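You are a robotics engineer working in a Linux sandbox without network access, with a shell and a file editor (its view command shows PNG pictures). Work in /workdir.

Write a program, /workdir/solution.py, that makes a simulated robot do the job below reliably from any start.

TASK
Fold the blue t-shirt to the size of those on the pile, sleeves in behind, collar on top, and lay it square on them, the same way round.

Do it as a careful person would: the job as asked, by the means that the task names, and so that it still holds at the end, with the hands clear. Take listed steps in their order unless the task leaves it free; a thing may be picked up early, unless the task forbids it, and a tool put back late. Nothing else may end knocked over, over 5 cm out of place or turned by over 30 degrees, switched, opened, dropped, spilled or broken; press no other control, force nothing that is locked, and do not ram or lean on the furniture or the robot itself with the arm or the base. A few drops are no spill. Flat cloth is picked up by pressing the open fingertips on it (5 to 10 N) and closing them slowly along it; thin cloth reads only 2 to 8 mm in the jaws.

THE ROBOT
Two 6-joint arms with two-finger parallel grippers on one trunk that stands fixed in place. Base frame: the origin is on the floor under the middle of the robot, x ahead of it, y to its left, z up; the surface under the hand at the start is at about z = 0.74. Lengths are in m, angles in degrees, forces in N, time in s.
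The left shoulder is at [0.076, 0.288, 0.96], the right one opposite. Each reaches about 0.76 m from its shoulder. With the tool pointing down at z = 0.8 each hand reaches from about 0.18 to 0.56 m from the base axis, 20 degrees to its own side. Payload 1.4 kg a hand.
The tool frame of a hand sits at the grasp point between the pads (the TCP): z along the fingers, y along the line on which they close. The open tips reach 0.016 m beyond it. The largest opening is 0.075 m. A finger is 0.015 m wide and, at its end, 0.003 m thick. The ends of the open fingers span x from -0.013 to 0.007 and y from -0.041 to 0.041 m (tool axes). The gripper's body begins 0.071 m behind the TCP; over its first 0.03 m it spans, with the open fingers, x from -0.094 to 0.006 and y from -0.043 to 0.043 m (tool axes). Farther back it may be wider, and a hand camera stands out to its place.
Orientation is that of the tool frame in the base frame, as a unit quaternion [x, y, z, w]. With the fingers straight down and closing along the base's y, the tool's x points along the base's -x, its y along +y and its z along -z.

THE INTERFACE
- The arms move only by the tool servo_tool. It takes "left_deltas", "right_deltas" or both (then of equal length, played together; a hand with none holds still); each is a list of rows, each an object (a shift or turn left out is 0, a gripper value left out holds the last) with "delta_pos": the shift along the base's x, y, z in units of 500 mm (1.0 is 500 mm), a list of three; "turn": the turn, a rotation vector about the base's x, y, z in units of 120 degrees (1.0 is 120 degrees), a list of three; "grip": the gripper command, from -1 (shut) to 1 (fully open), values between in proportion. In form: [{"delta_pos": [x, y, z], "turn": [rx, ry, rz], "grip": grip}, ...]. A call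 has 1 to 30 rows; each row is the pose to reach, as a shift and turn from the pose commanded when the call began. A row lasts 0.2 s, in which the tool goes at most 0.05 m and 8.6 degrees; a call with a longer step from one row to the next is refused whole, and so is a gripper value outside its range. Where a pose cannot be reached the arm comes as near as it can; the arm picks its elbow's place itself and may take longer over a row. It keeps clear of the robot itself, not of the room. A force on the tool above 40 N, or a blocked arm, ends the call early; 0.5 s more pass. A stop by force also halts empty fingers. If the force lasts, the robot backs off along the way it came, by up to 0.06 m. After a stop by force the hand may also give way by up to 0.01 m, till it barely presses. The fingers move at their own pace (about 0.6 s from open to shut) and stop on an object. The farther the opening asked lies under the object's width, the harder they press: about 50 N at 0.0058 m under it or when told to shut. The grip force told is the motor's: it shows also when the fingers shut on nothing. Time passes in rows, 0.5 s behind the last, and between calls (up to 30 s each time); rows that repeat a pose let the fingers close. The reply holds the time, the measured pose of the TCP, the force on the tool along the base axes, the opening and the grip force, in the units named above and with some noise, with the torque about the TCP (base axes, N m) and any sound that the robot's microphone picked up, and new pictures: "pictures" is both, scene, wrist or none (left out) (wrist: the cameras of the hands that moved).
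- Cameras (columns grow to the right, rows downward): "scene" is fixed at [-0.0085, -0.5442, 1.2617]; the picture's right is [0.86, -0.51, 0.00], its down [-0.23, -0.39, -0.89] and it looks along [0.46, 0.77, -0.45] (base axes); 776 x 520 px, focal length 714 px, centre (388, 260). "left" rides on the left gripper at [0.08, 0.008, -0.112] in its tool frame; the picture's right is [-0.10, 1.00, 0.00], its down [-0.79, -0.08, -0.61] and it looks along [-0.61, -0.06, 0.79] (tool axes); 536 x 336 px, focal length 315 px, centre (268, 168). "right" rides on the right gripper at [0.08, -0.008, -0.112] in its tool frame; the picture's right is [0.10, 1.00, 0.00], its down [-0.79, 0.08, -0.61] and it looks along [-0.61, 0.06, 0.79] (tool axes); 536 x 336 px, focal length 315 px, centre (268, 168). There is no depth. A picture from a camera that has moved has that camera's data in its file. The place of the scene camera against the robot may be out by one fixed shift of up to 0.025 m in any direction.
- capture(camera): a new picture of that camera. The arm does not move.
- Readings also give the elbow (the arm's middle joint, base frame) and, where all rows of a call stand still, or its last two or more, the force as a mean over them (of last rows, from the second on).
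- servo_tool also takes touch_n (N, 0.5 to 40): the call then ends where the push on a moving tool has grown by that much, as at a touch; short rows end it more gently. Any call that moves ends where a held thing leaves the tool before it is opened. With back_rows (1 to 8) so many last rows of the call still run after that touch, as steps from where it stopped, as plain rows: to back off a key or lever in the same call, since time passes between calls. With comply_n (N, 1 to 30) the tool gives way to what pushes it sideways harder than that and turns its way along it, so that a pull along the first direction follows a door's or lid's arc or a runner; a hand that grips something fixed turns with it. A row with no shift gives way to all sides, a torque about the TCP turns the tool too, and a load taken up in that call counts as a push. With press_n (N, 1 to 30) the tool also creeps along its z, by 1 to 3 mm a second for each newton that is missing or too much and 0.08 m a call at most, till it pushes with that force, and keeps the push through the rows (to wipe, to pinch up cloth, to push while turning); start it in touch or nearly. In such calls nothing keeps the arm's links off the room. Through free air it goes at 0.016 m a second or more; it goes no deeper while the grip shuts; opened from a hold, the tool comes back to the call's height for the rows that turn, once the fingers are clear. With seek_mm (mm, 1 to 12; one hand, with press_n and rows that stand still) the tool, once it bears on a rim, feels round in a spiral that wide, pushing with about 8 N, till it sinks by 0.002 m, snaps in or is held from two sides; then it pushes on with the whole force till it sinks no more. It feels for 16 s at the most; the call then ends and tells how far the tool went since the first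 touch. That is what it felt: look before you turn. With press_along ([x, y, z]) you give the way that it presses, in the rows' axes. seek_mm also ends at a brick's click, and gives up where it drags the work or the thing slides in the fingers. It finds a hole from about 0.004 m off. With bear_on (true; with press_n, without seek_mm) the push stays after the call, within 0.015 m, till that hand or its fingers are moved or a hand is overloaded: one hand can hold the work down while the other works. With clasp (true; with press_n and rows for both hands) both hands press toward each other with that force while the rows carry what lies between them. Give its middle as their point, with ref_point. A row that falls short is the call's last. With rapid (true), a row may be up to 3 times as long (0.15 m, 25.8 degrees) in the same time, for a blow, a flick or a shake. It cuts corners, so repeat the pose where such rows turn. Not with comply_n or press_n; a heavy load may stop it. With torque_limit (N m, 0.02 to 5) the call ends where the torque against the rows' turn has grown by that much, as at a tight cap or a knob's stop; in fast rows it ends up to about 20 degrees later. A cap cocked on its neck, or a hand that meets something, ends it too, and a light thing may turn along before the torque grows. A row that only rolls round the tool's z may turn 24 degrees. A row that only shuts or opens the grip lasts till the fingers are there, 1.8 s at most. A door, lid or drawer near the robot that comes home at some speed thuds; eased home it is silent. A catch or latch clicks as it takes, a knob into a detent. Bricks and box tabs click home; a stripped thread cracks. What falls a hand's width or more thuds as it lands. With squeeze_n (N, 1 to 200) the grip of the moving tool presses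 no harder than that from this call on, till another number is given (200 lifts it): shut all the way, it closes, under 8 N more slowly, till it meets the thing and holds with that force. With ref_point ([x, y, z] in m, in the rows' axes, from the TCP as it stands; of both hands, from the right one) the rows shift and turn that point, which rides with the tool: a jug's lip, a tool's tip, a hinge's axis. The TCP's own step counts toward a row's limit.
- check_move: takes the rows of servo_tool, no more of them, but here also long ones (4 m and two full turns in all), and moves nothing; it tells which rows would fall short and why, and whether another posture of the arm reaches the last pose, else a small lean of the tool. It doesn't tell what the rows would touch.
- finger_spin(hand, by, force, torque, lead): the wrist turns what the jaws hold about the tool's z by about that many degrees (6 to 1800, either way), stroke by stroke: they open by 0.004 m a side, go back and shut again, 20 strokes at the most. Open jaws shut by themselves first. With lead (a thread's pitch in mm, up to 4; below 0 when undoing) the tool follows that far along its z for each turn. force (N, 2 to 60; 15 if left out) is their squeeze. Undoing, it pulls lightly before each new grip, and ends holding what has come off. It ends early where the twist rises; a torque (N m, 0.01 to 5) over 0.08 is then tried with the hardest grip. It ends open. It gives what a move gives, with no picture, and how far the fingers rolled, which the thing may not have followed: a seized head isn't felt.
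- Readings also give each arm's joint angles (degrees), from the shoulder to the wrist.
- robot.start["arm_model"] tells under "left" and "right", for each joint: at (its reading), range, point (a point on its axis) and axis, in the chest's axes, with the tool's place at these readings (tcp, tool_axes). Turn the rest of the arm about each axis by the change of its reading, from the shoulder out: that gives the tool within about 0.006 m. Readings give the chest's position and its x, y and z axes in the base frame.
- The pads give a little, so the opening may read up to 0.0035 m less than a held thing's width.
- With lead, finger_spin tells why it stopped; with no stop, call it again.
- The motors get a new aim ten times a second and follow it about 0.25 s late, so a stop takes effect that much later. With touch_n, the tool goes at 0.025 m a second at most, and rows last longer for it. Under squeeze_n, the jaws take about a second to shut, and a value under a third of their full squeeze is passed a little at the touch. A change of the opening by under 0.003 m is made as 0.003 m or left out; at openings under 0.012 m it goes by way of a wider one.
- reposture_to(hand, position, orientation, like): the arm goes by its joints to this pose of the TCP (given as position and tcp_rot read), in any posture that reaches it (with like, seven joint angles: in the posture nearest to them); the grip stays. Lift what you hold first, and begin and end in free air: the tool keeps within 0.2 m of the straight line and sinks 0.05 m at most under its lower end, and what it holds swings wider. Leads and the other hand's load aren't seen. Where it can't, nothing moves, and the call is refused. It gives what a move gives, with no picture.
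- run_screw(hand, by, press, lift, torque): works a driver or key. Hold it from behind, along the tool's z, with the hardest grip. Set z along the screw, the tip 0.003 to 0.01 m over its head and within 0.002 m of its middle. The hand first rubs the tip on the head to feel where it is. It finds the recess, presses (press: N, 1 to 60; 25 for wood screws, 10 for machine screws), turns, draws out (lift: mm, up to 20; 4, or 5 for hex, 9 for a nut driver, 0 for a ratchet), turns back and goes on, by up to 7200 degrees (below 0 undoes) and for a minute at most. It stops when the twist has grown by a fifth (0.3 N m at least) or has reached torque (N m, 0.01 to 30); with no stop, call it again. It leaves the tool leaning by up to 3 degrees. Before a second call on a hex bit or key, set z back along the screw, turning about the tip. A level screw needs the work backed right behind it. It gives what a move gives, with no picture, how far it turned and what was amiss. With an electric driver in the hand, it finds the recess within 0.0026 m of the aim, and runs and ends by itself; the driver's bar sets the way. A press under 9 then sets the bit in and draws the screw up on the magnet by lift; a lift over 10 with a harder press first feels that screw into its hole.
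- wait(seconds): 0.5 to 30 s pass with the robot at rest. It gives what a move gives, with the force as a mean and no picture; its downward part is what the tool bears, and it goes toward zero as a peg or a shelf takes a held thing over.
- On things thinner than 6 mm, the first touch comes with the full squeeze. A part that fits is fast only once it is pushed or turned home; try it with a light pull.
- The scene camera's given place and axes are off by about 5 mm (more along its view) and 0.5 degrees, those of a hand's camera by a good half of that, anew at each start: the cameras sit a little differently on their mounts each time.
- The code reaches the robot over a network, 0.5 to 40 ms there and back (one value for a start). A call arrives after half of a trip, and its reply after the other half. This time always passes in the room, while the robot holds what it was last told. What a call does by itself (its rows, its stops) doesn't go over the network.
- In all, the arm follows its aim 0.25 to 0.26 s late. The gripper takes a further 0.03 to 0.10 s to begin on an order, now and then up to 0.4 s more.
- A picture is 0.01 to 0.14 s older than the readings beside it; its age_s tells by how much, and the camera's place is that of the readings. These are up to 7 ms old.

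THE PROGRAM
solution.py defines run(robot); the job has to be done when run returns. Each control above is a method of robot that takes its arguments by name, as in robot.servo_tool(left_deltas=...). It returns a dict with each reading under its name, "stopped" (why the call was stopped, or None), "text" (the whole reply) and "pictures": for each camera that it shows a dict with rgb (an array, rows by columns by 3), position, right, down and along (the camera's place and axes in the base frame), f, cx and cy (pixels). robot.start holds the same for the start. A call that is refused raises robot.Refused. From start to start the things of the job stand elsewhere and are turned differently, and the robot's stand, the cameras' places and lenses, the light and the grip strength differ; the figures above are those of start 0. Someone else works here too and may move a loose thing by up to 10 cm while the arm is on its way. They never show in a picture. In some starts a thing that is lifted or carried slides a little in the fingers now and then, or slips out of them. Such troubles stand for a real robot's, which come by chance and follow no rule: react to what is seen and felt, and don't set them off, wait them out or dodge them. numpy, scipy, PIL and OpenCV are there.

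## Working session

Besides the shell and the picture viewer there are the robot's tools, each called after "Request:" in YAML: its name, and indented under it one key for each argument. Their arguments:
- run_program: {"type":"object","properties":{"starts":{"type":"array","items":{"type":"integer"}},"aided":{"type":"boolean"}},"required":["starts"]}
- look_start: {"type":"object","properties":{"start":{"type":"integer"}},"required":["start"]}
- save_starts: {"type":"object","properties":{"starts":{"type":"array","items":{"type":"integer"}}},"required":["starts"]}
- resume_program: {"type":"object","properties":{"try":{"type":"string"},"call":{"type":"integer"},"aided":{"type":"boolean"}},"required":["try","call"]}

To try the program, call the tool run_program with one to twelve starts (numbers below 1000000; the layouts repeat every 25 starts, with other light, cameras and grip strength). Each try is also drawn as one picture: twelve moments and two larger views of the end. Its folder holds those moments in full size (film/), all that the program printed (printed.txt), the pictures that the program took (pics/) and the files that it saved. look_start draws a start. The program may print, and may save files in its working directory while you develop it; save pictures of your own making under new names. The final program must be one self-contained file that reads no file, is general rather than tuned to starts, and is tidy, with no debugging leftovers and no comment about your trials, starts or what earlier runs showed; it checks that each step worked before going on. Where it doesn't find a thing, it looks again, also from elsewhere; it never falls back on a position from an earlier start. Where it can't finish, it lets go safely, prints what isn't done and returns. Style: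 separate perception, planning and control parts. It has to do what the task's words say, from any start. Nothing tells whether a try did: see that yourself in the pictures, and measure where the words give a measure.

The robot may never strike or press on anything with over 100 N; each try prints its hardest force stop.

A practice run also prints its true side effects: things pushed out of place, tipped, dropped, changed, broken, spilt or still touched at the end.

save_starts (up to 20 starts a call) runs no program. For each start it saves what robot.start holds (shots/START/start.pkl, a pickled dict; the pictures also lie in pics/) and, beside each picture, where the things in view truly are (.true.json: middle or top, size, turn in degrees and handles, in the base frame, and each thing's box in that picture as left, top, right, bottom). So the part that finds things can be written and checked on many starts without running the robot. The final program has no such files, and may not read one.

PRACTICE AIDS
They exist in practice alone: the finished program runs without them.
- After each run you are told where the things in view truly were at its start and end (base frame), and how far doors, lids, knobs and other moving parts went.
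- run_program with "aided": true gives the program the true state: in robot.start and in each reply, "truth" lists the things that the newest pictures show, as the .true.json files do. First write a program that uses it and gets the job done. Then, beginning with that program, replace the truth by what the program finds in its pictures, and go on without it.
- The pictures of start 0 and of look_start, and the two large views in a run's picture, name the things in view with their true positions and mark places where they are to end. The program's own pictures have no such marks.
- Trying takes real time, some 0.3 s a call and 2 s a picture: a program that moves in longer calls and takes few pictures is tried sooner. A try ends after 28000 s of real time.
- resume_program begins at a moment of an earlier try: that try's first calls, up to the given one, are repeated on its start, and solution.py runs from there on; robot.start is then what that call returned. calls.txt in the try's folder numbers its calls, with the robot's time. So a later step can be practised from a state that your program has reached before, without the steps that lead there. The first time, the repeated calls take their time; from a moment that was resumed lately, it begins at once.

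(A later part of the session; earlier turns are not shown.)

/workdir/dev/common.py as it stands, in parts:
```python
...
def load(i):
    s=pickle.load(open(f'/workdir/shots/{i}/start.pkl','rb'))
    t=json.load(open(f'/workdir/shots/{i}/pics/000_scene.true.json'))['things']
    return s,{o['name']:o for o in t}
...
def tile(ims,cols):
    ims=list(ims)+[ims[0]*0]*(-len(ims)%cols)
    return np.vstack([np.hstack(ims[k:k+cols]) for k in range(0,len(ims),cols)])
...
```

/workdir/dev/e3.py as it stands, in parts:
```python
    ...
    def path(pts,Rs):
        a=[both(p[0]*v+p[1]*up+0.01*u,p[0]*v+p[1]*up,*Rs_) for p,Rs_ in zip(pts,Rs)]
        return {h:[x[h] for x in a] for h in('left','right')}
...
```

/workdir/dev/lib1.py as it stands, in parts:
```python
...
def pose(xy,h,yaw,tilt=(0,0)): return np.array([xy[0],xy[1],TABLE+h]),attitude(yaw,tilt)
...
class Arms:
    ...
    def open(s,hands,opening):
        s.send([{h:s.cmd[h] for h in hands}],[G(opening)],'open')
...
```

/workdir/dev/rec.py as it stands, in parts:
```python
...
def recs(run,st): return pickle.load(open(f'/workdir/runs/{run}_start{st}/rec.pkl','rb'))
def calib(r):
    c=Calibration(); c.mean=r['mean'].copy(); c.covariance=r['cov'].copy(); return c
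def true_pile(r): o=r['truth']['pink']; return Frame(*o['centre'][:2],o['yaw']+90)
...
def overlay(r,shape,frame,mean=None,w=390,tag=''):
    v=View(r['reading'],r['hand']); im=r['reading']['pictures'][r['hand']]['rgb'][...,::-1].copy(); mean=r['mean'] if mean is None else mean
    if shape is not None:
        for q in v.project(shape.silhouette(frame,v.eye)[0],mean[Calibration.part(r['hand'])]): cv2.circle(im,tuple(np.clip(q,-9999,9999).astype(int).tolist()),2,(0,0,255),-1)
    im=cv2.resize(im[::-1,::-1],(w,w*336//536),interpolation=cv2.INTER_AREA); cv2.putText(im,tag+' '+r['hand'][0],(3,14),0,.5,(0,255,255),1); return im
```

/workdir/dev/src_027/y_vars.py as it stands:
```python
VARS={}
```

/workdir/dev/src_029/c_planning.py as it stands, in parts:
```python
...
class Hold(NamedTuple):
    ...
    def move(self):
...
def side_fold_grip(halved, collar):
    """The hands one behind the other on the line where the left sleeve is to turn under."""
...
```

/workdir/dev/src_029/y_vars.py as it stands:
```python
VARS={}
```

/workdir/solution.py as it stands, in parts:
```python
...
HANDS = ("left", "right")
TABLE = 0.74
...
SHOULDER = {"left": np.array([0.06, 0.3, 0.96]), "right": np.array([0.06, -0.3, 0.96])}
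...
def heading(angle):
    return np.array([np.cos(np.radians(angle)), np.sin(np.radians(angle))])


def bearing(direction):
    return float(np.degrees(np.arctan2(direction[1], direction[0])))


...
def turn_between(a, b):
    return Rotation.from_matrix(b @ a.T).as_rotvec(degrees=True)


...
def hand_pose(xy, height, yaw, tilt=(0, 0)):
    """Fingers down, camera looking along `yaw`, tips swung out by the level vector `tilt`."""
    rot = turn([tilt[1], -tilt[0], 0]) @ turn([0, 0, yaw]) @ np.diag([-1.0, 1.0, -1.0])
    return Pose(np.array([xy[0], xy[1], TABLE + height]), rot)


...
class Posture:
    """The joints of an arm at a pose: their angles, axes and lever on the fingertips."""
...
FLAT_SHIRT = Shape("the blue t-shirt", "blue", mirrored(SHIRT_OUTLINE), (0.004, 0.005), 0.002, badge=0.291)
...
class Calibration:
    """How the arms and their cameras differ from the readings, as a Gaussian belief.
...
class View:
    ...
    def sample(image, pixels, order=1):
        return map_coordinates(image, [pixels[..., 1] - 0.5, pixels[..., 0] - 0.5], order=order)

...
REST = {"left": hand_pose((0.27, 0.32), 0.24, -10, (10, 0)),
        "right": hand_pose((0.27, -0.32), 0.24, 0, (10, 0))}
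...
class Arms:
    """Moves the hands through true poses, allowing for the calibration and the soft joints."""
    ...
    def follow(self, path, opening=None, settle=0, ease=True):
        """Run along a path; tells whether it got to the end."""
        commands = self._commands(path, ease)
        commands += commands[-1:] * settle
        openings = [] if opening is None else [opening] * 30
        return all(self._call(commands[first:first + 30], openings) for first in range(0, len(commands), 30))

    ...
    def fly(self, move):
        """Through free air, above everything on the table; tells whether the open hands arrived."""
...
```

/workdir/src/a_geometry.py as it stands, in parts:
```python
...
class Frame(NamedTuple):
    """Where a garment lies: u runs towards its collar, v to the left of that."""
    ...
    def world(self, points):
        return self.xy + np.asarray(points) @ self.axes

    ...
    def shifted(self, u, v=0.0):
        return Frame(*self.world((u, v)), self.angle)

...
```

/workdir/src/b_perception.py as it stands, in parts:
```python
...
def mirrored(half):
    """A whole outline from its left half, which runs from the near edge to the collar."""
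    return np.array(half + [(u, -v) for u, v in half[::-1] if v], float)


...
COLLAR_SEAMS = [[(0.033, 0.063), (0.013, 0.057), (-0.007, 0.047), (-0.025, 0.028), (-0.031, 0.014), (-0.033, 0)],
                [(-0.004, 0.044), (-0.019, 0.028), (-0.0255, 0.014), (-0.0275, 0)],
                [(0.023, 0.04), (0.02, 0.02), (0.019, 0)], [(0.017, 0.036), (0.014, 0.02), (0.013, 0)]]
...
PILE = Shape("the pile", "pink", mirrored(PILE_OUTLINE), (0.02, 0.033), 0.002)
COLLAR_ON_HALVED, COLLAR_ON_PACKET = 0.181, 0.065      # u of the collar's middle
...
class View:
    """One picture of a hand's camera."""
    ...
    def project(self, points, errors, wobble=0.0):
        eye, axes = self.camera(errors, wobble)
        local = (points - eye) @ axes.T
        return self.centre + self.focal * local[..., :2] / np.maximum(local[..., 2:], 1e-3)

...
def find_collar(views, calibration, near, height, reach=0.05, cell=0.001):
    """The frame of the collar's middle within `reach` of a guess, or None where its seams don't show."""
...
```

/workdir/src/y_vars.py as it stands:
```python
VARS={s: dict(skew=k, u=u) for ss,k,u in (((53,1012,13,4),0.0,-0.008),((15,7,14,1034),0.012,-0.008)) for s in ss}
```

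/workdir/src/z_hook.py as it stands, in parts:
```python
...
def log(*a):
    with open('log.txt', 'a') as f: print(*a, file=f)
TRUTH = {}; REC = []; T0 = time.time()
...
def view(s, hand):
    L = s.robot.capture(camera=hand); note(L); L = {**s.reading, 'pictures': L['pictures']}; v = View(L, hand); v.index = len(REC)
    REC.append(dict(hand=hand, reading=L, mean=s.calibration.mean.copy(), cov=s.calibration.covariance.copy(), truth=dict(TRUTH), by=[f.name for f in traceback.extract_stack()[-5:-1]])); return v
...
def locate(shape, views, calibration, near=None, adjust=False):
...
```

View /workdir/v/a.png

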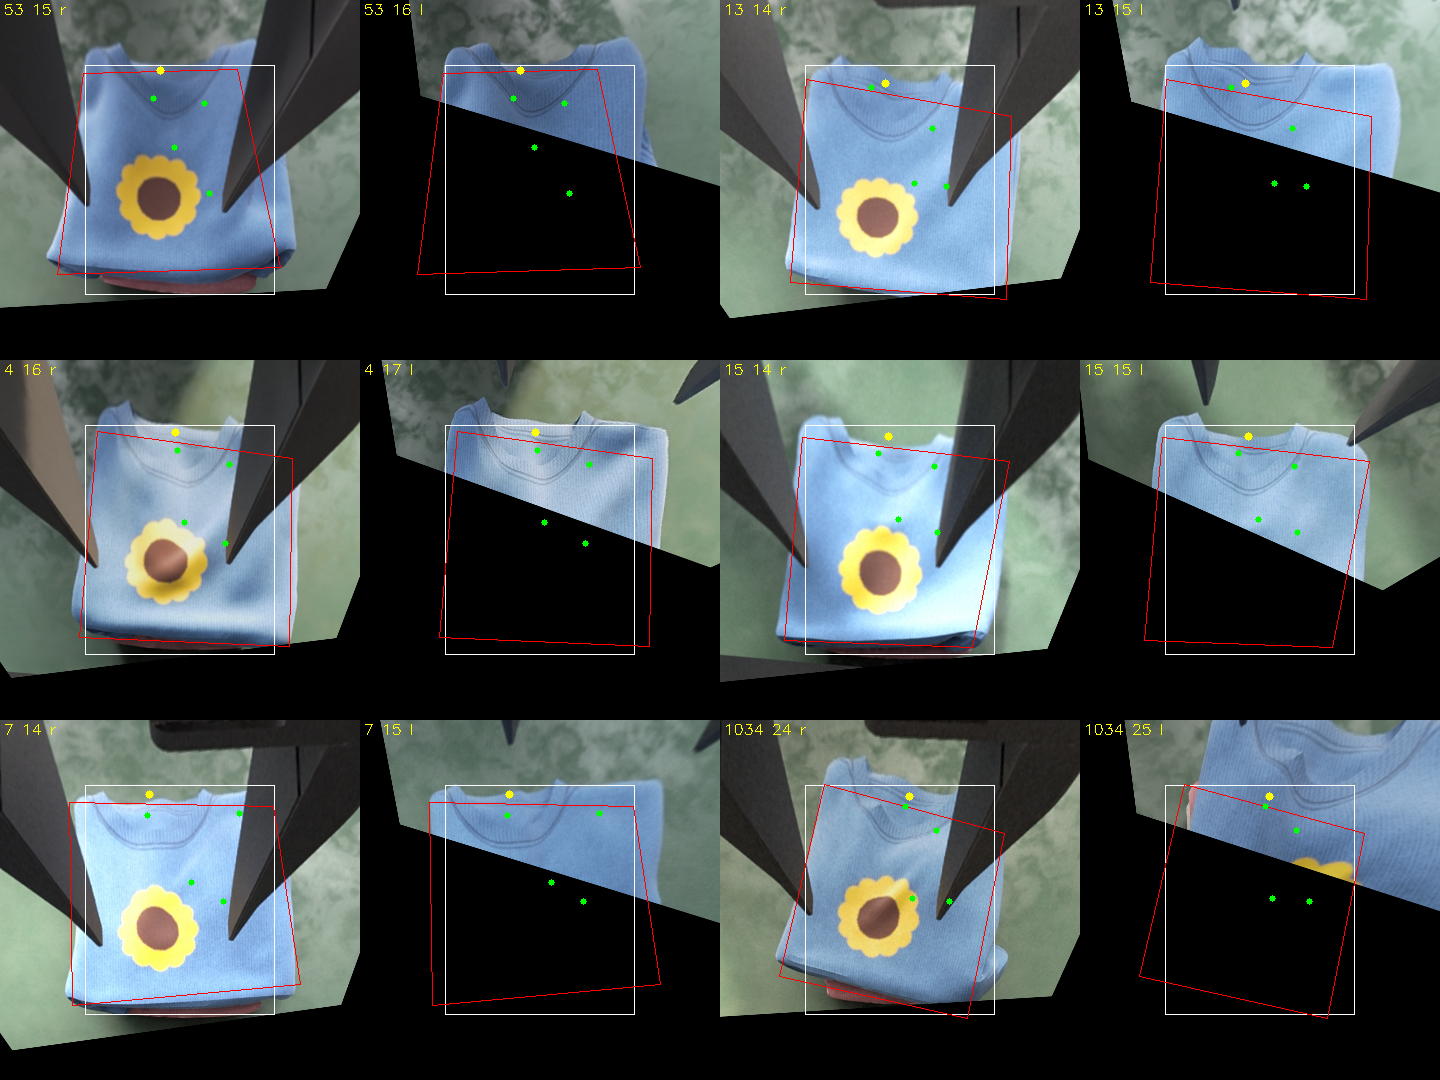

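```bash
cd /workdir; cut -c1-200 runs/031_start1034/log.txt | sed -n '/measure_pile/,$p' | head -60; grep -h -B1 -A0 "passed its limit" runs/031_start7/log.txt | cut -c1-250; grep -c "out of reach" runs/031*/log.txt; grep -h "^COL" runs/031*/log.txt; cat dev/half.py
```

```text
#31 t=104 measure_pile.pile_views.fly | r [ 293. -224. 141.] e[ 2. -2. 1.] 0.4d Fz -0.1 gap 0.0750 0N
#32 t=106 pile_views.rest.fly | r [ 271. -321. 237.] e[ 1. -1. -3.] 0.5d Fz -1.8 gap 0.0750 0N
#33 t=111 measure_pile.pile_views.fly | l [ 420. -217. 149.] e[ 5. -1. 9.] 1.5d Fz -1.8 gap 0.0750 0N
LOC the pile [17, 18] NONE (0.389 -0.250 -1.4) sup 0.41 spread 2.4 err [14.5 -9.5] -5.4
#34 t=115 overhead.rest.fly | l [272. 319. 237.] e[ 2. -1. -2.] 0.3d Fz -0.4 gap 0.0750 0N
#35 t=120 find.overhead.fly | r [ 375. -250. 209.] e[-1. -1. -0.] 0.6d Fz -0.6 gap 0.0750 0N
LOC the pile [19] ok (0.371 -0.248 6.5) sup 0.78 spread 2.8 err [-3.7 -8.3] 2.5
#36 t=124 measure_pile.pile_views.fly | r [ 286. -239. 143.] e[ 1. -1. 3.] 0.6d Fz 0.2 gap 0.0750 0N
#37 t=126 pile_views.rest.fly | r [ 271. -318. 241.] e[1. 2. 1.] 0.7d Fz -1.2 gap 0.0750 0N
#38 t=130 measure_pile.pile_views.fly | l [ 407. -222. 137.] e[-2. 1. -3.] 0.3d Fz -2.0 gap 0.0750 0N
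LOC the pile [20, 21] ok (0.392 -0.244 2.3) sup 0.58 spread 1.7 err [16.6 -4.1] -1.7
   cal [ 1.4  2.4 -3.1  4.6 -1.2  3.1] [ 1.3  4.1 -1.3] [ 0.3 -0.1 -1.5  0.2 -0.3 -3.2] [-0.3 -0.7 -2.2]
#39 t=133 fold_onto_pile.meet_halved_shirt.fly | l [462. 120. 158.] e[ 1. -2. -1.] 0.9d Fz -0.6 gap 0.0750 0N
#40 t=137 fold_onto_pile.meet_halved_shirt.fly | l [464. 121. 73.] e[ 2. -1. 3.] 0.6d Fz 1.1 gap 0.0750 0N | r [345. 27. 73.] e[1. 2. 3.] 0.3d Fz 1.1 gap 0.0750 0N
LOC the half-folded t-shirt [22] ok (0.414 -0.027 38.6) sup 0.96 spread 5.4 neck [198.8  -0.1]
COL [23] [-21.  14.] 6.0 neck [ 37.1 -18. ]
#41 t=138 fold.take.pinch | l [470. 150. 27.] e[3. 0. 3.] 0.9d Fz 1.4 gap 0.0650 0N | r [372. 54. 26.] e[-2. -2. 0.] 0.5d Fz 1.5 gap 0.0650 0N
#42 t=141 fold.take.pinch | l [465. 146. 4.] e[11. -9. 21.] 4.2d Fz 7.4 gap 0.0650 0N | r [372. 54. 11.] e[16. 19. 33.] 5.1d Fz 14.2 gap 0.0649 0N
#43 t=145 fold.take.pinch | l [463. 148. 3.] e[ 9. -6. 20.] 3.9d Fz 6.1 gap 0.0074 6N | r [372. 55. 11.] e[17. 19. 33.] 5.2d Fz 11.8 gap 0.0082 12N
#44 t=151 take.pinch.grip | l [463. 148. 3.] e[ 9. -6. 20.] 3.9d Fz 7.1 gap 0.0046 58N | r [373. 55. 11.] e[17. 19. 33.] 5.1d Fz 12.2 gap 0.0082 11N
#45 t=157 fold_onto_pile.fold.carry | l [ 456. -216. 371.] e[-7. -2. -0.] 1.9d Fz -1.5 gap 0.0041 55N | r [ 333. -222. 400.] e[ 6. -2. -3.] 0.6d Fz -1.1 gap 0.0074 8N
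#46 t=158 fold_onto_pile.fold.carry | l [ 456. -216. 370.] e[-6. -1. -1.] 1.8d Fz -3.5 gap 0.0041 54N | r [ 332. -222. 399.] e[ 6. -2. -3.] 0.7d Fz -0.8 gap 0.0074 8N
#47 t=164 fold_onto_pile.fold.carry | l [ 445. -193. 71.] e[-5. -7. 3.] 1.2d Fz 0.5 gap 0.0038 54N | r [ 317. -193. 68.] e[ 4. -2. 0.] 0.9d Fz 0.4 gap 0.0074 8N
#48 t=170 fold_onto_pile.release.grip | l [ 447. -191. 70.] e[-4. -6. 2.] 0.7d Fz 0.3 gap 0.0199 0N | r [ 316. -193. 67.] e[ 2. -2. -1.] 0.5d Fz -0.0 gap 0.0204 0N
#49 t=171 fold_shirt.fold_onto_pile.release | l [ 446. -127. 50.] e[-2. -1. -4.] 0.5d Fz -0.8 gap 0.0199 0N | r [ 312. -137. 55.] e[ 1. -6. 1.] 1.4d Fz 1.8 gap 0.0197 1N
#50 t=173 fold_shirt.fold_onto_pile.release | l [ 448. -126. 208.] e[-0. -1. -6.] 0.3d Fz -2.1 gap 0.0199 0N | r [ 309. -133. 211.] e[-2. -2. -3.] 0.8d Fz -1.2 gap 0.0196 0N
#51 t=177 pile_views.rest.fly | l [275. 318. 239.] e[ 4. -2. -0.] 0.3d Fz 0.8 gap 0.0746 0N
#52 t=179 faults.pile_views.fly | r [ 306. -226. 142.] e[0. 2. 2.] 0.5d Fz 0.4 gap 0.0750 0N
#53 t=181 pile_views.rest.fly | r [ 271. -319. 238.] e[ 1. 1. -2.] 0.5d Fz -2.9 gap 0.0750 0N
#54 t=185 faults.pile_views.fly | l [ 435. -223. 155.] e[ 4. -2. 16.] 2.3d Fz 1.8 gap 0.0746 0N
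#55 t=188 faults.pile_views.fly | l [ 430. -221. 135.] e[0. 0. 0.] 0.0d Fz 0.4 gap 0.0746 0N
  >> left hand out of reach, approached as far as the arm can: row 9 (row 9: the arm is stretched; short by 0.004 m and 1.0 degrees)
COL [25] NONE
OVER [24, 25] [ 47.5   5.5  28.5 133.5] pile (0.3916 -0.2441 2.3) true [0.375, -0.24, 0.771]
#56 t=192 return_pile.rest.fly | l [265. 323. 230.] e[ -5. 3. -10.] 1.6d Fz -1.0 gap 0.0746 0N
#57 t=197 return_pile.fly | r [ 390. -106. 124.] e[-0. -0. 4.] 0.7d Fz 1.1 gap 0.0750 0N
#58 t=198 return_pile.push | r [ 390. -106. 32.] e[-0. -0. 3.] 0.8d Fz 1.8 gap 0.0750 0N
#59 t=199 return_pile.push | r [ 389. -105. 13.] e[-1. 0. 2.] 0.4d Fz 0.5 gap 0.0750 0N
#60 t=201 return_pile.push | r [ 383. -225. 8.] e[ 1. 6. -3.] 0.9d Fz -0.3 gap 0.0750 0N
#61 t=203 return_pile.push | r [ 380. -206. 157.] e[-2. -1. -4.] 0.3d Fz -1.6 gap 0.0750 0N
#62 t=205 spot_pile.overhead.fly | r [ 382. -338. 206.] e[ 1. 2. -3.] 0.2d Fz -0.3 gap 0.0750 0N
OVER [26] [-15.5   8.5  19.5   4.5] pile (0.3819 -0.3292 2.2) true [0.372, -0.321, 0.771]
#63 t=209 rest.fly | r [ 272. -321. 240.] e[ 2. -1. 0.] 0.5d Fz 0.7 gap 0.0750 0N
wall 657
#47 t=140 return_pile.push | r [359. -88. 11.] e[0. 0. 0.] 0.0d Fz -0.1 gap 0.0744 0N
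  >> stopped in row 4 (right hand): the force on the tool passed its limit at 40 N (the readings are from after the stop); the commanded pose is now the measured one
runs/031_start1012/log.txt:4
runs/031_start1034/log.txt:1
runs/031_start13/log.txt:0
runs/031_start14/log.txt:5
runs/031_start15/log.txt:0
runs/031_start4/log.txt:0
runs/031_start53/log.txt:0
runs/031_start7/log.txt:0
COL [13] [2. 3.] -6.0 neck [31.6 -8.7]
COL [23] [-21.  14.] 6.0 neck [ 37.1 -18. ]
COL [25] NONE
COL [13] [ 1. 11.] 6.0 neck [29.7 -7.3]
COL [15] [10. 24.] -15.0 neck [13.6 -0.2]
COL [13] [-10.  27.] 6.0 neck [ 36.3 -27.5]
COL [13] [1. 4.] -6.0 neck [32.6 -7.4]
COL [15] [14.  5.] 6.0 neck [22.9  1.1]
COL [15] [-5.  5.] 6.0 neck [33.5 -5.3]
COL [17] [20.  3.] 3.0 neck [13.1  1.4]
COL [14] [-3. -9.] 6.0 neck [32.1  5.7]
COL [16] [15. 39.] -9.0 neck [23.2 -7.1]
COL [13] [3. 8.] 6.0 neck [29.1 -6.9]
COL [15] [14. 28.] 5.999999999999999 neck [25.4  0.7]
"""half.py RUN starts... : overhead views of the halved shirt, rectified in the frame it was meant to have"""
import sys,re; sys.path.insert(0,'/workdir/dev'); from rec import *
run=sys.argv[1]; ims=[]; N=360; size=0.46; res=size/N
for st in sys.argv[2:]:
    R=recs(run,st); L=open(f'/workdir/runs/{run}_start{st}/log.txt').read()
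    m=re.search(r'LOC the pile \[\d+\] ok \((\S+) (\S+) (\S+)\)',L); T=workplaces(Frame(*map(float,m.groups())))[0]
    m=re.search(r'LOC the half-folded t-shirt \[(\d+), (\d+)\] \S+ \((\S+) (\S+) (\S+)\)',L); E=Frame(*map(float,m.groups()[2:]))
    for i in map(int,m.groups()[:2]):
        r=R[i]; v=View(r['reading'],r['hand'])
        U,V=np.meshgrid(.1+np.linspace(size/2,-size/2,N),np.linspace(size/2,-size/2,N),indexing='ij')
        px=v.project(np.dstack([T.world(np.dstack([U,V])),np.full((N,N),0.752)]),r['mean'][Calibration.part(r['hand'])]).astype('f4')-.5
        im=np.ascontiguousarray(cv2.remap(np.ascontiguousarray(r['reading']['pictures'][r['hand']]['rgb']),px[...,0],px[...,1],cv2.INTER_LINEAR)[...,::-1])
        q=lambda uv:(int((size/2-uv[1])/res),int((size/2+.1-uv[0])/res))
        cv2.line(im,q((0,.17)),q((0,-.17)),(255,255,255),1); cv2.line(im,q((0,0)),q((.23,0)),(255,255,255),1)
        b=r['truth']['blue']; cv2.circle(im,q(T.local(b['neck'][:2])),3,(0,255,255),-1)
        for c in b['own_corners']: cv2.circle(im,q(T.local(c[:2])),3,(0,255,0),-1)
        for p in T.local(E.world(HALVED_SHIRT.points)): cv2.circle(im,q(p),1,(0,0,255),-1)
        cv2.putText(im,f'{st} {i} {r["hand"][0]}',(3,14),0,.5,(0,255,255),1); ims.append(im)
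    print(st,'target',np.round(T,3),'neck',(T.local(b['neck'][:2])*1000).round(),'own',(T.local(np.array(b['own_corners'])[:,:2])*1000).round().tolist(),'top',b['top_z'])
cv2.imwrite('/workdir/v/a.png',tile(ims,min(len(ims),4)))
```

```bash
cd /workdir; cat > dev/col.py <<'E'
"""col.py RUN starts...: left hand's picture before the side-fold pinch, with found collar and true neck"""
import sys,re; sys.path.insert(0,'/workdir/dev'); from rec import *
run=sys.argv[1]; ims=[]
for st in sys.argv[2:]:
    R=recs(run,st); L=open(f'/workdir/runs/{run}_start{st}/log.txt').read()
    for m in re.finditer(r'half-folded t-shirt \[\d+\] ok \(([-\d. ]+)\).*\nCOL \[(\d+)\]',L):
        H=Frame(*map(float,m[1].split())); r=R[int(m[2])]; v=View(r['reading'],'left'); c=calib(r); e=c.mean[:12]
        col=find_collar([v],c,H.shifted(COLLAR_ON_HALVED),.013)
        im=np.ascontiguousarray(r['reading']['pictures']['left']['rgb'][...,::-1])
        def dot(xy,colr,rad=2):
            for q in v.project(np.c_[np.atleast_2d(xy),np.full(len(np.atleast_2d(xy)),.753)],e): cv2.circle(im,tuple(q.astype(int).tolist()),rad,colr,-1)
        if col:
            for s in COLLAR_SEAMS: dot(col.world(mirrored(s)),(0,0,255))
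            dot(side_fold_grip(H,col).move()['left'].tip[:2],(0,255,0),5)
        dot(np.array(r['truth']['blue']['neck'][:2]),(0,255,255),4)
        im=cv2.resize(im[::-1,::-1],(480,301),interpolation=cv2.INTER_AREA); cv2.putText(im,f'{st} {m[2]}',(3,14),0,.5,(0,255,255),1); ims.append(im)
cv2.imwrite('/workdir/v/a.png',tile(ims,3))
E
python dev/col.py 031 53 1012 13 4 15 7 14 1034
```

```text
(no output)
```

View /workdir/v/a.png

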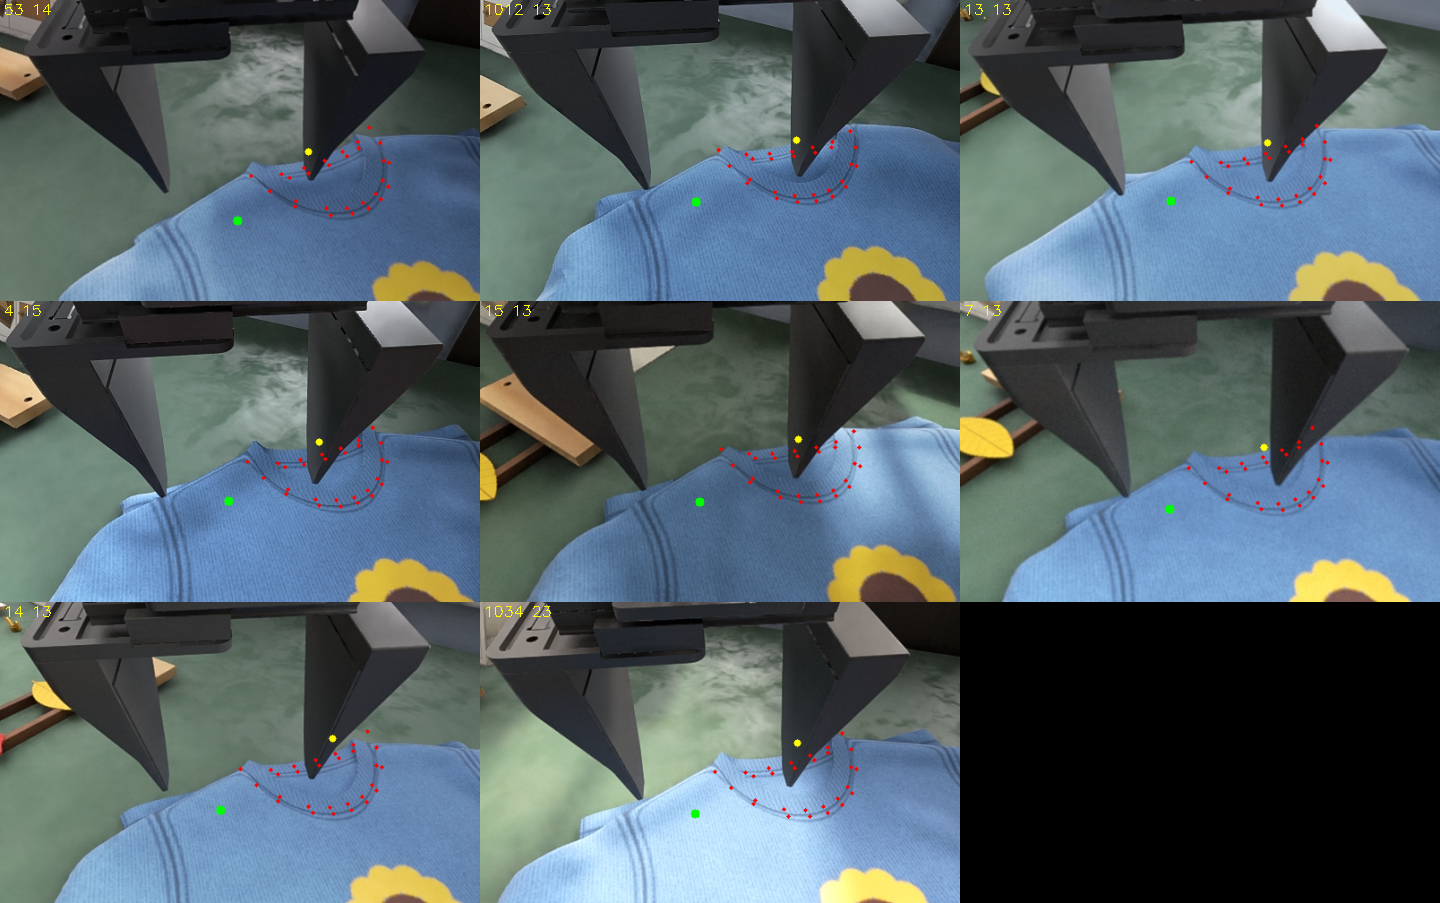

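```bash
cd /workdir; cut -c1-200 runs/031_start1034/log.txt | sed -n '1,/#31 /p' | grep -v "^#[0-9] " | tail -42; python - <<'E'
import sys; sys.path.insert(0,'/workdir/dev'); from rec import *
R=recs('031','1034'); ims=[]
for i in (17,18,20,21,24,25):
    r=R[i]; ims.append(overlay(r,PILE,true_pile(r),w=480,tag=str(i))); v=View(r['reading'],r['hand'])
    print(i,r['hand'],v.pose.tip.round(3)*1000,v.eye*1000,r['reading'][r['hand']+'_joint angles'],v.posture.stretch,v.posture.wrist,v.posture.elbow,v.posture.roll, r['reading']['pictures'][r['hand']].get('age_s'))
cv2.imwrite('v/a.png',tile(ims,2))
E
```

```text
VAR {'skew': 0.012, 'u': -0.008}
LOC the blue t-shirt [-1, -1] ok (0.228 0.100 3.2) sup 0.94 spread 0.9 err [2.3 0.2] 0.6
   cal [ 0.4  1.8 -2.8  3.6 -0.1  1.1] [-0.3  0.6 -0.7] [ 0.3 -2.2  0.8 -0.6  0.  -4. ] [ 0.3 -0.5 -1.7]
LOC the blue t-shirt [0, 1] ok (0.226 0.103 2.5) sup 0.98 spread 0.8 err [0.7 0.1] -0.1
   cal [ 0.3  2.1 -2.4  3.4 -0.9  1.8] [ 0.3 -0.1 -0.2] [-0.  -1.4  0.7 -0.8  0.4 -3.7] [ 0.1 -0.2 -0.9]
LOC the pile [2] NONE (0.373 -0.338 0.6) sup 0.45 spread 5.0 err [-4.5 -3. ] -0.4
LOC the pile [3] ok (0.377 -0.340 1.6) sup 0.85 spread 2.6 err [-0.2 -4.6] 0.6
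LOC the blue t-shirt [4, 5] ok (0.224 0.102 2.6) sup 0.96 spread 0.8 err [-1.6  0.1] 0.0
   cal [ 0.6  1.7 -2.1  3.6 -0.9  1.8] [ 0.5  0.3 -0.4] [-0.1 -1.7  1.3 -1.   0.5 -3.8] [ 0.2 -0.4 -0.8]
LOC the blue t-shirt [6, 7] ok (0.224 0.101 3.0) sup 0.99 spread 1.3 err [-1.9  0.8] 0.3
   cal [ 0.7  1.4 -1.9  3.6 -0.9  1.7] [ 0.5  0.5 -0.3] [ 0.1 -1.8  1.5 -1.1  0.4 -3.9] [ 0.3 -0.2 -1. ]
#10 t=38 take.pinch.grip | l [434. 257. 1.] e[14. -1. 15.] 2.8d Fz 7.6 gap 0.0038 40N | r [451. -31. 10.] e[16. 9. 33.] 3.7d Fz 10.6 gap 0.0042 48N
#11 t=43 fold_in_half.fold.carry | l [464. 241. 238.] e[-1. -0. -2.] 1.0d Fz -1.9 gap 0.0037 40N | r [669. 35. 233.] e[-3. -0. -7.] 1.3d Fz -0.8 gap 0.0038 46N
#12 t=47 fold_in_half.fold.carry | l [321. 93. 24.] e[ 5. -0. 2.] 0.8d Fz 1.1 gap 0.0037 40N | r [ 525. -108. 29.] e[2. 6. 7.] 1.7d Fz 1.2 gap 0.0038 46N
#13 t=48 fold_in_half.release.grip | l [319. 93. 23.] e[ 2. -1. 1.] 0.2d Fz 0.6 gap 0.0197 0N | r [ 524. -108. 29.] e[1. 5. 7.] 1.5d Fz 0.9 gap 0.0198 0N
#14 t=49 fold_shirt.fold_in_half.release | l [282. 59. 10.] e[0. 1. 1.] 0.3d Fz -0.2 gap 0.0197 0N | r [ 495. -144. 11.] e[7. 5. 2.] 1.4d Fz 1.0 gap 0.0199 0N
#15 t=51 fold_shirt.fold_in_half.release | l [282. 63. 164.] e[ 0. 4. -5.] 0.4d Fz 0.0 gap 0.0197 0N | r [ 486. -148. 166.] e[-2. 1. -3.] 0.4d Fz -2.2 gap 0.0198 0N
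#16 t=54 overhead.rest.fly | l [270. 322. 239.] e[ 0. 2. -1.] 0.2d Fz -1.1 gap 0.0750 0N
#17 t=57 find.overhead.fly | r [448. 12. 216.] e[0. 2. 2.] 0.4d Fz -1.1 gap 0.0750 0N
LOC the half-folded t-shirt [8] ok (0.405 -0.042 39.5) sup 0.95 spread 6.1 neck [214.8   2.5]
#18 t=63 fetch_pile.approach.fly | r [ 388. -336. 166.] e[-1. -1. 0.] 0.6d Fz -0.7 gap 0.0750 0N
#19 t=65 fetch_pile.approach.fly | r [ 381. -378. 153.] e[-1. -0. 3.] 0.6d Fz 1.3 gap 0.0750 0N
LOC the pile [9] ok (0.382 -0.330 2.2) sup 0.62 spread 3.7 err [4.9 5.3] 1.2
#20 t=67 fold_shirt.fetch_pile.push | r [ 393. -451. 33.] e[2. 2. 3.] 0.5d Fz 2.0 gap 0.0750 0N
#21 t=68 fold_shirt.fetch_pile.push | r [ 393. -452. 14.] e[2. 1. 3.] 0.4d Fz 0.6 gap 0.0750 0N
#22 t=70 fold_shirt.fetch_pile.push | r [ 386. -334. 9.] e[-0. -3. -3.] 0.7d Fz -0.6 gap 0.0750 0N
#23 t=72 fold_shirt.fetch_pile.push | r [ 383. -354. 159.] e[-4. 2. -2.] 0.7d Fz -1.8 gap 0.0750 0N
#24 t=76 fetch_pile.approach.fly | r [ 295. -216. 142.] e[2. 0. 1.] 0.7d Fz 1.0 gap 0.0750 0N
LOC the pile [10] NONE (0.377 -0.239 2.4) sup 0.46 spread 2.6 err [2.3 1.2] -1.6
#25 t=80 find.overhead.fly | r [ 378. -242. 209.] e[ 0. 1. -0.] 0.7d Fz 0.1 gap 0.0750 0N
LOC the pile [11] ok (0.373 -0.248 5.3) sup 0.70 spread 2.8 err [-2.1 -8.2] 1.3
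#26 t=85 fetch_pile.approach.fly | r [ 287. -235. 141.] e[1. 1. 1.] 0.4d Fz 1.1 gap 0.0750 0N
LOC the pile [12] NONE (0.377 -0.239 2.6) sup 0.49 spread 2.8 err [1.7 1.3] -1.4
#27 t=89 find.overhead.fly | r [ 371. -259. 209.] e[-1. -0. -1.] 0.5d Fz -0.5 gap 0.0750 0N
LOC the pile [13] ok (0.371 -0.248 6.0) sup 0.84 spread 2.9 err [-3.9 -7.5] 2.0
#28 t=94 fetch_pile.approach.fly | r [ 286. -238. 141.] e[ 1. -2. 1.] 0.6d Fz 0.1 gap 0.0750 0N
LOC the pile [14] NONE (0.377 -0.239 2.6) sup 0.47 spread 2.6 err [1.8 1.1] -1.4
#29 t=98 find.overhead.fly | r [ 369. -259. 208.] e[-1. -0. -1.] 0.7d Fz -0.5 gap 0.0750 0N
LOC the pile [15] ok (0.371 -0.248 6.6) sup 0.75 spread 2.8 err [-4.3 -8.3] 2.6
#30 t=102 fetch_pile.approach.fly | r [ 284. -239. 142.] e[-0. -1. 2.] 0.4d Fz 0.6 gap 0.0750 0N
LOC the pile [16] ok (0.377 -0.239 2.6) sup 0.51 spread 2.6 err [1.6 1.4] -1.4
#31 t=104 measure_pile.pile_views.fly | r [ 293. -224. 141.] e[ 2. -2. 1.] 0.4d Fz -0.1 gap 0.0750 0N
17 right [ 295. -222.  880.] [ 217.6 -226.8 1007.9] [15.6, 8.1, 0.0, 115.5, 57.4, 90.4, 16.9] 0.32548567249287175 57.44990515133861 115.64406795718938 16.835473147836307 0.052
18 left [ 421. -229.  900.] [ 303.3 -152.8  955.1] [54.4, 65.5, 0.0, 26.2, 49.7, 94.1, 37.8] 0.5128137833731324 49.315647784056694 27.097554642281793 -37.79832308717568 0.019
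20 right [ 288. -237.  882.] [ 210.3 -247.3 1009.4] [13.8, 5.7, 0.0, 117.9, 57.4, 90.6, 10.9] 0.31765545029519915 57.564553830591436 117.86701874068355 10.981505341771506 0.026
21 left [ 408. -234.  888.] [ 288.5 -164.6  948.6] [55.7, 65.1, 0.0, 29.1, 48.9, 94.8, 42.7] 0.5113408869191426 48.65517455769569 29.669338836436754 -42.70788966404886 0.051
24 right [ 298. -226.  877.] [ 221.4 -232.3 1005.1] [14.1, 8.9, 0.0, 115.5, 56.8, 89.4, 15.6] 0.32525165381848153 56.66137245298437 115.71100629792501 15.541373585013703 0.05
25 left [ 427. -240.  893.] [ 306.7 -164.1  944.1] [54.8, 70.2, 0.0, 19.0, 50.7, 95.0, 38.5] 0.5153121737914012 49.779329999369494 20.861494772484892 -38.56548088293384 0.032
```

View /workdir/v/a.png

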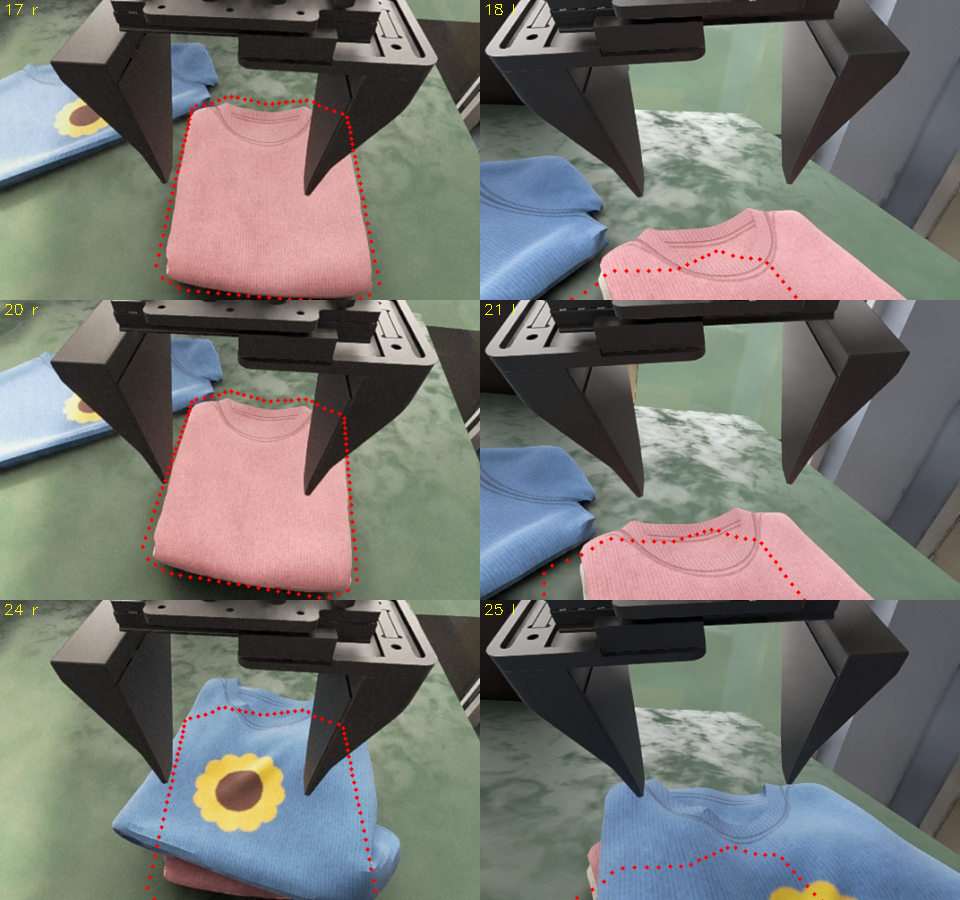

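```bash
cd /workdir; cat dev/bundle.py; ls dev; python - <<'E'
import pickle,json
s=pickle.load(open('/workdir/shots/0/start.pkl','rb')); print(json.dumps(s['arm_model']['left'])[:1800])
E
```

```text
import sys,re,glob; sys.path.insert(0,'/workdir/dev'); from rec import *
np.set_printoptions(suppress=True,precision=2,linewidth=200)
obs=[]; keys=[]; means=[]
for d in sys.argv[1:]:
    run,st=d.split('_start'); run=run.split('/')[-1]; R=recs(run,st); L=open(d+'/log.txt').read(); k=len(keys); keys.append(st); means.append(R[-1]['mean'].copy())
    for name,ids,ok in re.findall(r'LOC the (blue t-shirt|pile) \[([-\d, ]+)\] (\S+)',L):
        for i in map(int,ids.split(',')):
            if i<0: continue
            r=R[i]; shape=FLAT_SHIRT if name!='pile' else PILE
            if shape is PILE and (ok!='ok' or (run=='027' and 'fold_onto_pile' in r['by']) or r['truth']['blue']['top_z']>0.79): continue
            v=View(r['reading'],r['hand']); v.evidence=None; v.contrast={shape.colour:v.contrast[shape.colour]}
            obs.append(dict(k=k,v=v,shape=shape,F=true_shirt(r) if shape is FLAT_SHIRT else true_pile(r),i=i,by=r['by']))
print(len(obs),'views')
def torque(v):
    P=v.posture; m=lambda p:p
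    com=v.pose.tip-0.11*v.pose.rot[:,2]-0.02*v.pose.rot[:,0]
    lev=P.levers+np.cross(P.axes,com-v.pose.tip)
    t=-lev[:,2]*9.8; t[1]*=2; t[2]*=1.5; return t
# shared: shirt outline (8x2) + heights(2) + badge(2); pile outline(6x2) + heights(2); sag(5), backlash(5)
S0=np.r_[np.ravel(SHIRT_OUTLINE),FLAT_SHIRT.heights,FLAT_SHIRT.badge,Shape.BADGE_RADIUS,np.ravel(PILE_OUTLINE),PILE.heights,np.zeros(12),0,0,0,np.zeros(6)]
SS=np.r_[np.full(16,.01),.004,.004,.01,.004,np.full(12,.015),.015,.015,np.full(12,1.),0.01,0.01,1.,np.full(6,.012)]
def param(shape):
    out=shape.outline; idx=[]
    for j,(a,b) in enumerate(zip(out,np.roll(out,-1,0))):
        c=max(1,int(np.linalg.norm(b-a)/0.008)); idx+=[(j,(t+.5)/c) for t in range(c)]
    return np.array([i for i,_ in idx]),np.array([t for _,t in idx])
PAR={s:param(s) for s in (FLAT_SHIRT,PILE)}
def marks(shape,S):
    o,n=(0,8) if shape is FLAT_SHIRT else (20,6); half=S[o:o+2*n].reshape(n,2).copy(); half[-1,1]=0
    out=mirrored([tuple(p) for p in half]); j,t=PAR[shape]; P=out[j]*(1-t[:,None])+np.roll(out,-1,0)[j]*t[:,None]; h=S[o+2*n:o+2*n+2]; lo=np.full(len(P),h[0])
    if shape is FLAT_SHIRT:
        P=np.vstack([P,[(S[18],0)+S[19]*heading(a) for a in np.linspace(0,360,32,endpoint=False)]]); lo=np.r_[lo,np.full(32,h[1])]
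    if shape is PILE:
        z=np.r_[S[49:55],S[49:54][::-1]]; z=z[j]*(1-t)+np.roll(z,-1)[j]*t; return P,lo+z,h[1]+z
    return P,lo,h[1]
NS=len(S0); x=np.r_[S0,np.ravel(means),np.zeros(3*len(obs))]; prior=np.r_[S0,np.zeros(24*len(keys)+3*len(obs))]
info=np.diag(np.r_[SS**-2,np.zeros(24*len(keys)),np.full(3*len(obs),.25**-2)])
for k in range(len(keys)): s=slice(NS+24*k,NS+24*k+24); info[s,s]=np.linalg.inv(Calibration().covariance)
for j in map(int,os.environ.get('FIX','').split()): info[j,j]=1e16
for o in obs: o['tau']=torque(o['v'])
def pix(o,z,along=False):
    S,e,w=z[:NS],z[NS:NS+12].copy(),z[NS+12:]; sh=o['shape']; v=o['v']; F=o['F']
    P,lo,hi=marks(sh,S); W=F.world(P); N=sh.normals@F.axes
    if sh is PILE: W=W+S[46:48]
    zz=TABLE+np.where(((v.eye[:2]-F.world(sh.points))*N).sum(1)>0,lo,hi)
    if along: W=W+.002*N[:,::-1]*(1,-1)
    e[:6]+=S[34:40]*o['tau']+S[40:46]*np.tanh(o['tau']/.05)
    return v.project(np.c_[W,zz],e,w)
for window in (20,12,8,5,4,4,4):
    H=info.copy(); g=info@(prior-x); st=[]
    for n,o in enumerate(obs):
        v=o['v']; own=np.r_[0:NS,NS+24*o['k']+np.arange(24)[Calibration.part(v.hand)],NS+24*len(keys)+3*n+np.arange(3)]
        p=pix(o,x[own]); a=pix(o,x[own],True)-p; nr=a[:,::-1]*(1,-1)/np.linalg.norm(a,axis=1,keepdims=True)
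        ins,f,off=v.edges(o['shape'].colour,p,nr,window); off=off-x[48]
        J=np.array([((pix(o,x[own]+d)-p)*nr).sum(1)/1e-6 for d in 1e-6*np.eye(len(own))]).T; J[:,48]=1
        w=f/(1+(off/(window/2.5))**2)/2**2
        H[np.ix_(own,own)]+=J.T@(J*w[:,None]); g[own]+=J.T@(off*w); o['res']=(ins,f,off); st.append(np.abs(off[f]))
    x+=np.linalg.solve(H,g); print(window,np.median(np.concatenate(st)))
S=x[:NS]; sd=np.sqrt(np.diag(np.linalg.inv(H)))[:NS]
print('shirt',(S[:16].reshape(8,2)*1000).round(1).tolist(),'h',S[16:18]*1000,'badge',S[18:20]*1000)
print('pile',(S[20:32].reshape(6,2)*1000).round(1).tolist(),'h',S[32:34]*1000,'shift',S[46:48]*1000,'grow',S[48],'dz',S[49:55]*1000,sd[49:55]*1000)
print('sag',S[34:40],sd[34:40],'\nback',S[40:46],sd[40:46])
for k,key in enumerate(keys):
    e=x[NS+24*k:NS+24*k+24]; print(key,e[:6],e[6:9],e[9:12]*1000,'|',e[12:18],e[18:21],e[21:]*1000)
W=x[NS+24*len(keys):].reshape(-1,3); print('wobble rms',W.std(0))
for o,w in zip(obs,W):
    if o['shape'] is PILE and o['k']>=len(keys)-2: ins,f,off=o['res']; print(keys[o['k']],o['i'],o['v'].hand,ins.sum(),(f&(np.abs(off)<2)).sum(),w)
pickle.dump(dict(x=x,NS=NS,keys=keys,views=[(keys[o['k']],o['i'],o['shape'].name,pix(o,x[np.r_[0:NS,NS+24*o['k']+np.arange(24)[Calibration.part(o['v'].hand)],NS+24*len(keys)+3*n+np.arange(3)]])) for n,o in enumerate(obs)]),open('/workdir/v/bundle.pkl','wb'))
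bundle.py
c1.py
col.py
common.py
e1.py
e10.py
e11.py
e12.py
e13.py
e14.py
e15.py
e16.py
e2.py
e3.py
e4.py
e5.py
e6.py
e7.py
e8.py
e9.py
fake.py
fin.py
half.py
kin.py
lib0.py
lib1.py
mont.py
p1.py
p2.py
p3.py
p4.py
q1.py
q2.py
q3.py
q4.py
q5.py
r1.py
r2.py
r3.py
r4.py
rec.py
src_027
src_029
sum.sh
t1.py
t2.py
top.py
views.py
zoom.py
{"at": [35.31, 23.17, 0.0, 82.8, 73.79, 90.04, 35.13], "range": [[-148.0, 173.0], [-88.0, 118.0], [0.0, 0.0], [2.0, 175.0], [-88.0, 88.0], [2.0, 178.0], [-118.0, 118.0]], "point": [[0.06, 0.3, -0.0409], [0.0763, 0.2884, 0.0], [0.0763, 0.2884, 0.0], [0.1611, 0.2284, 0.2427], [0.3668, 0.0827, 0.233], [0.3993, 0.0597, 0.1592], [0.3672, 0.0825, 0.1237]], "axis": [[0.0, 0.0, -1.0], [0.5779, 0.8161, 0.0], [0.0, 0.0, 0.0], [0.5779, 0.8161, 0.0], [0.5779, 0.8161, 0.0], [0.8161, -0.5779, 0.0042], [-0.0039, 0.0018, 1.0]], "slides": [false, false, false, false, false, false, false], "tcp": [0.3237, 0.0824, -0.0075], "tool_axes": [[-1.0, 0.0031, -0.0039], [0.0031, 1.0, -0.0018], [0.0039, -0.0018, -1.0]]}
```

```bash
cd /workdir; cat > dev/x_cal.py <<'E'

def shirt_truth():
    c = np.array(TRUTH['blue']['own_corners'])[:, :2]; hem = (c[0] + c[1]) / 2; return Frame(*hem, bearing(TRUTH['blue']['neck'][:2] - hem))
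def experiment(robot):
    cal = Calibration(); arms = Arms(robot, cal); T = shirt_truth(); rng = np.random.default_rng(1)
    locate(FLAT_SHIRT, [View(robot.start, h) for h in HANDS], cal, adjust=True); cal.mean[:] = 0
    P3 = np.c_[T.world(FLAT_SHIRT.points), np.full(len(FLAT_SHIRT.points), TABLE)]
    for hand, other, count in (('left', 'right', 42), ('right', 'left', 14)):
        sg = 1 if hand == 'left' else -1
        arms.fly({hand: REST[hand]})
        arms.fly({other: hand_pose((0.25, -sg * 0.52), 0.3, -sg * 30, (0, 0))})
        v0 = View(robot.start, hand); eye0 = v0.pose.rot.T @ (v0.eye - v0.pose.tip); ax0 = v0.axes @ v0.pose.rot
        cands = []
        for _ in range(9000):
            xy = (rng.uniform(0.25, 0.68), sg * rng.uniform(-0.3, 0.3)); az = bearing(np.array(xy) - SHOULDER[hand][:2])
            p = hand_pose(xy, rng.uniform(0.1, 0.36), az + rng.uniform(-100, 100), rng.uniform(-15, 40) * heading(az) + rng.uniform(-20, 20) * heading(az + 90))
            q = Posture(hand, p)
            if not (q.stretch < 0.508 and abs(q.wrist) < 80 and q.elbow < 150 and abs(q.roll) < 105): continue
            eye = p.tip + p.rot @ eye0
            if eye[0] < 0.22 or eye[2] < TABLE + 0.15 or sg * eye[1] < -0.28: continue
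            l = (P3 - eye) @ (ax0 @ p.rot.T).T; px = v0.centre + v0.focal * l[:, :2] / np.maximum(l[:, 2:], 1e-3)
            seen = v0.sample(v0.clear, px, 0) > 0
            cands.append((seen.mean() + 0.3 * seen[-32:].mean(), q.stretch, p))
        chosen = []
        for lo, hi, share in ((0, .36, 1), (.36, .42, 1), (.42, .46, 1), (.46, .49, 2), (.49, .51, 2)):
            c = sorted([c for c in cands if lo <= c[1] < hi], key=lambda c: -c[0]); n = count * share // 7
            c = c[:max(n, len(c) // 8)]; chosen += [c[i] for i in rng.permutation(len(c))[:n]]
        last = REST[hand]
        while chosen:
            i = int(np.argmin([np.linalg.norm(c[2].tip - last.tip) + np.linalg.norm(turn_between(c[2].rot, last.rot)) / 300 for c in chosen])); s, st, last = chosen.pop(i)
            ok = arms.fly({hand: last}); arms.follow([{hand: last}], settle=1); arms.view(hand); log('VIEW', hand, ok, '%.2f %.3f' % (s, st))
        arms.fly({hand: REST[hand]})
_run = experiment
E
cat src/[a-e]_*.py src/y_vars.py src/z_hook.py dev/x_cal.py > solution.py; python -c "import solution"
```

```text
(no output)
```

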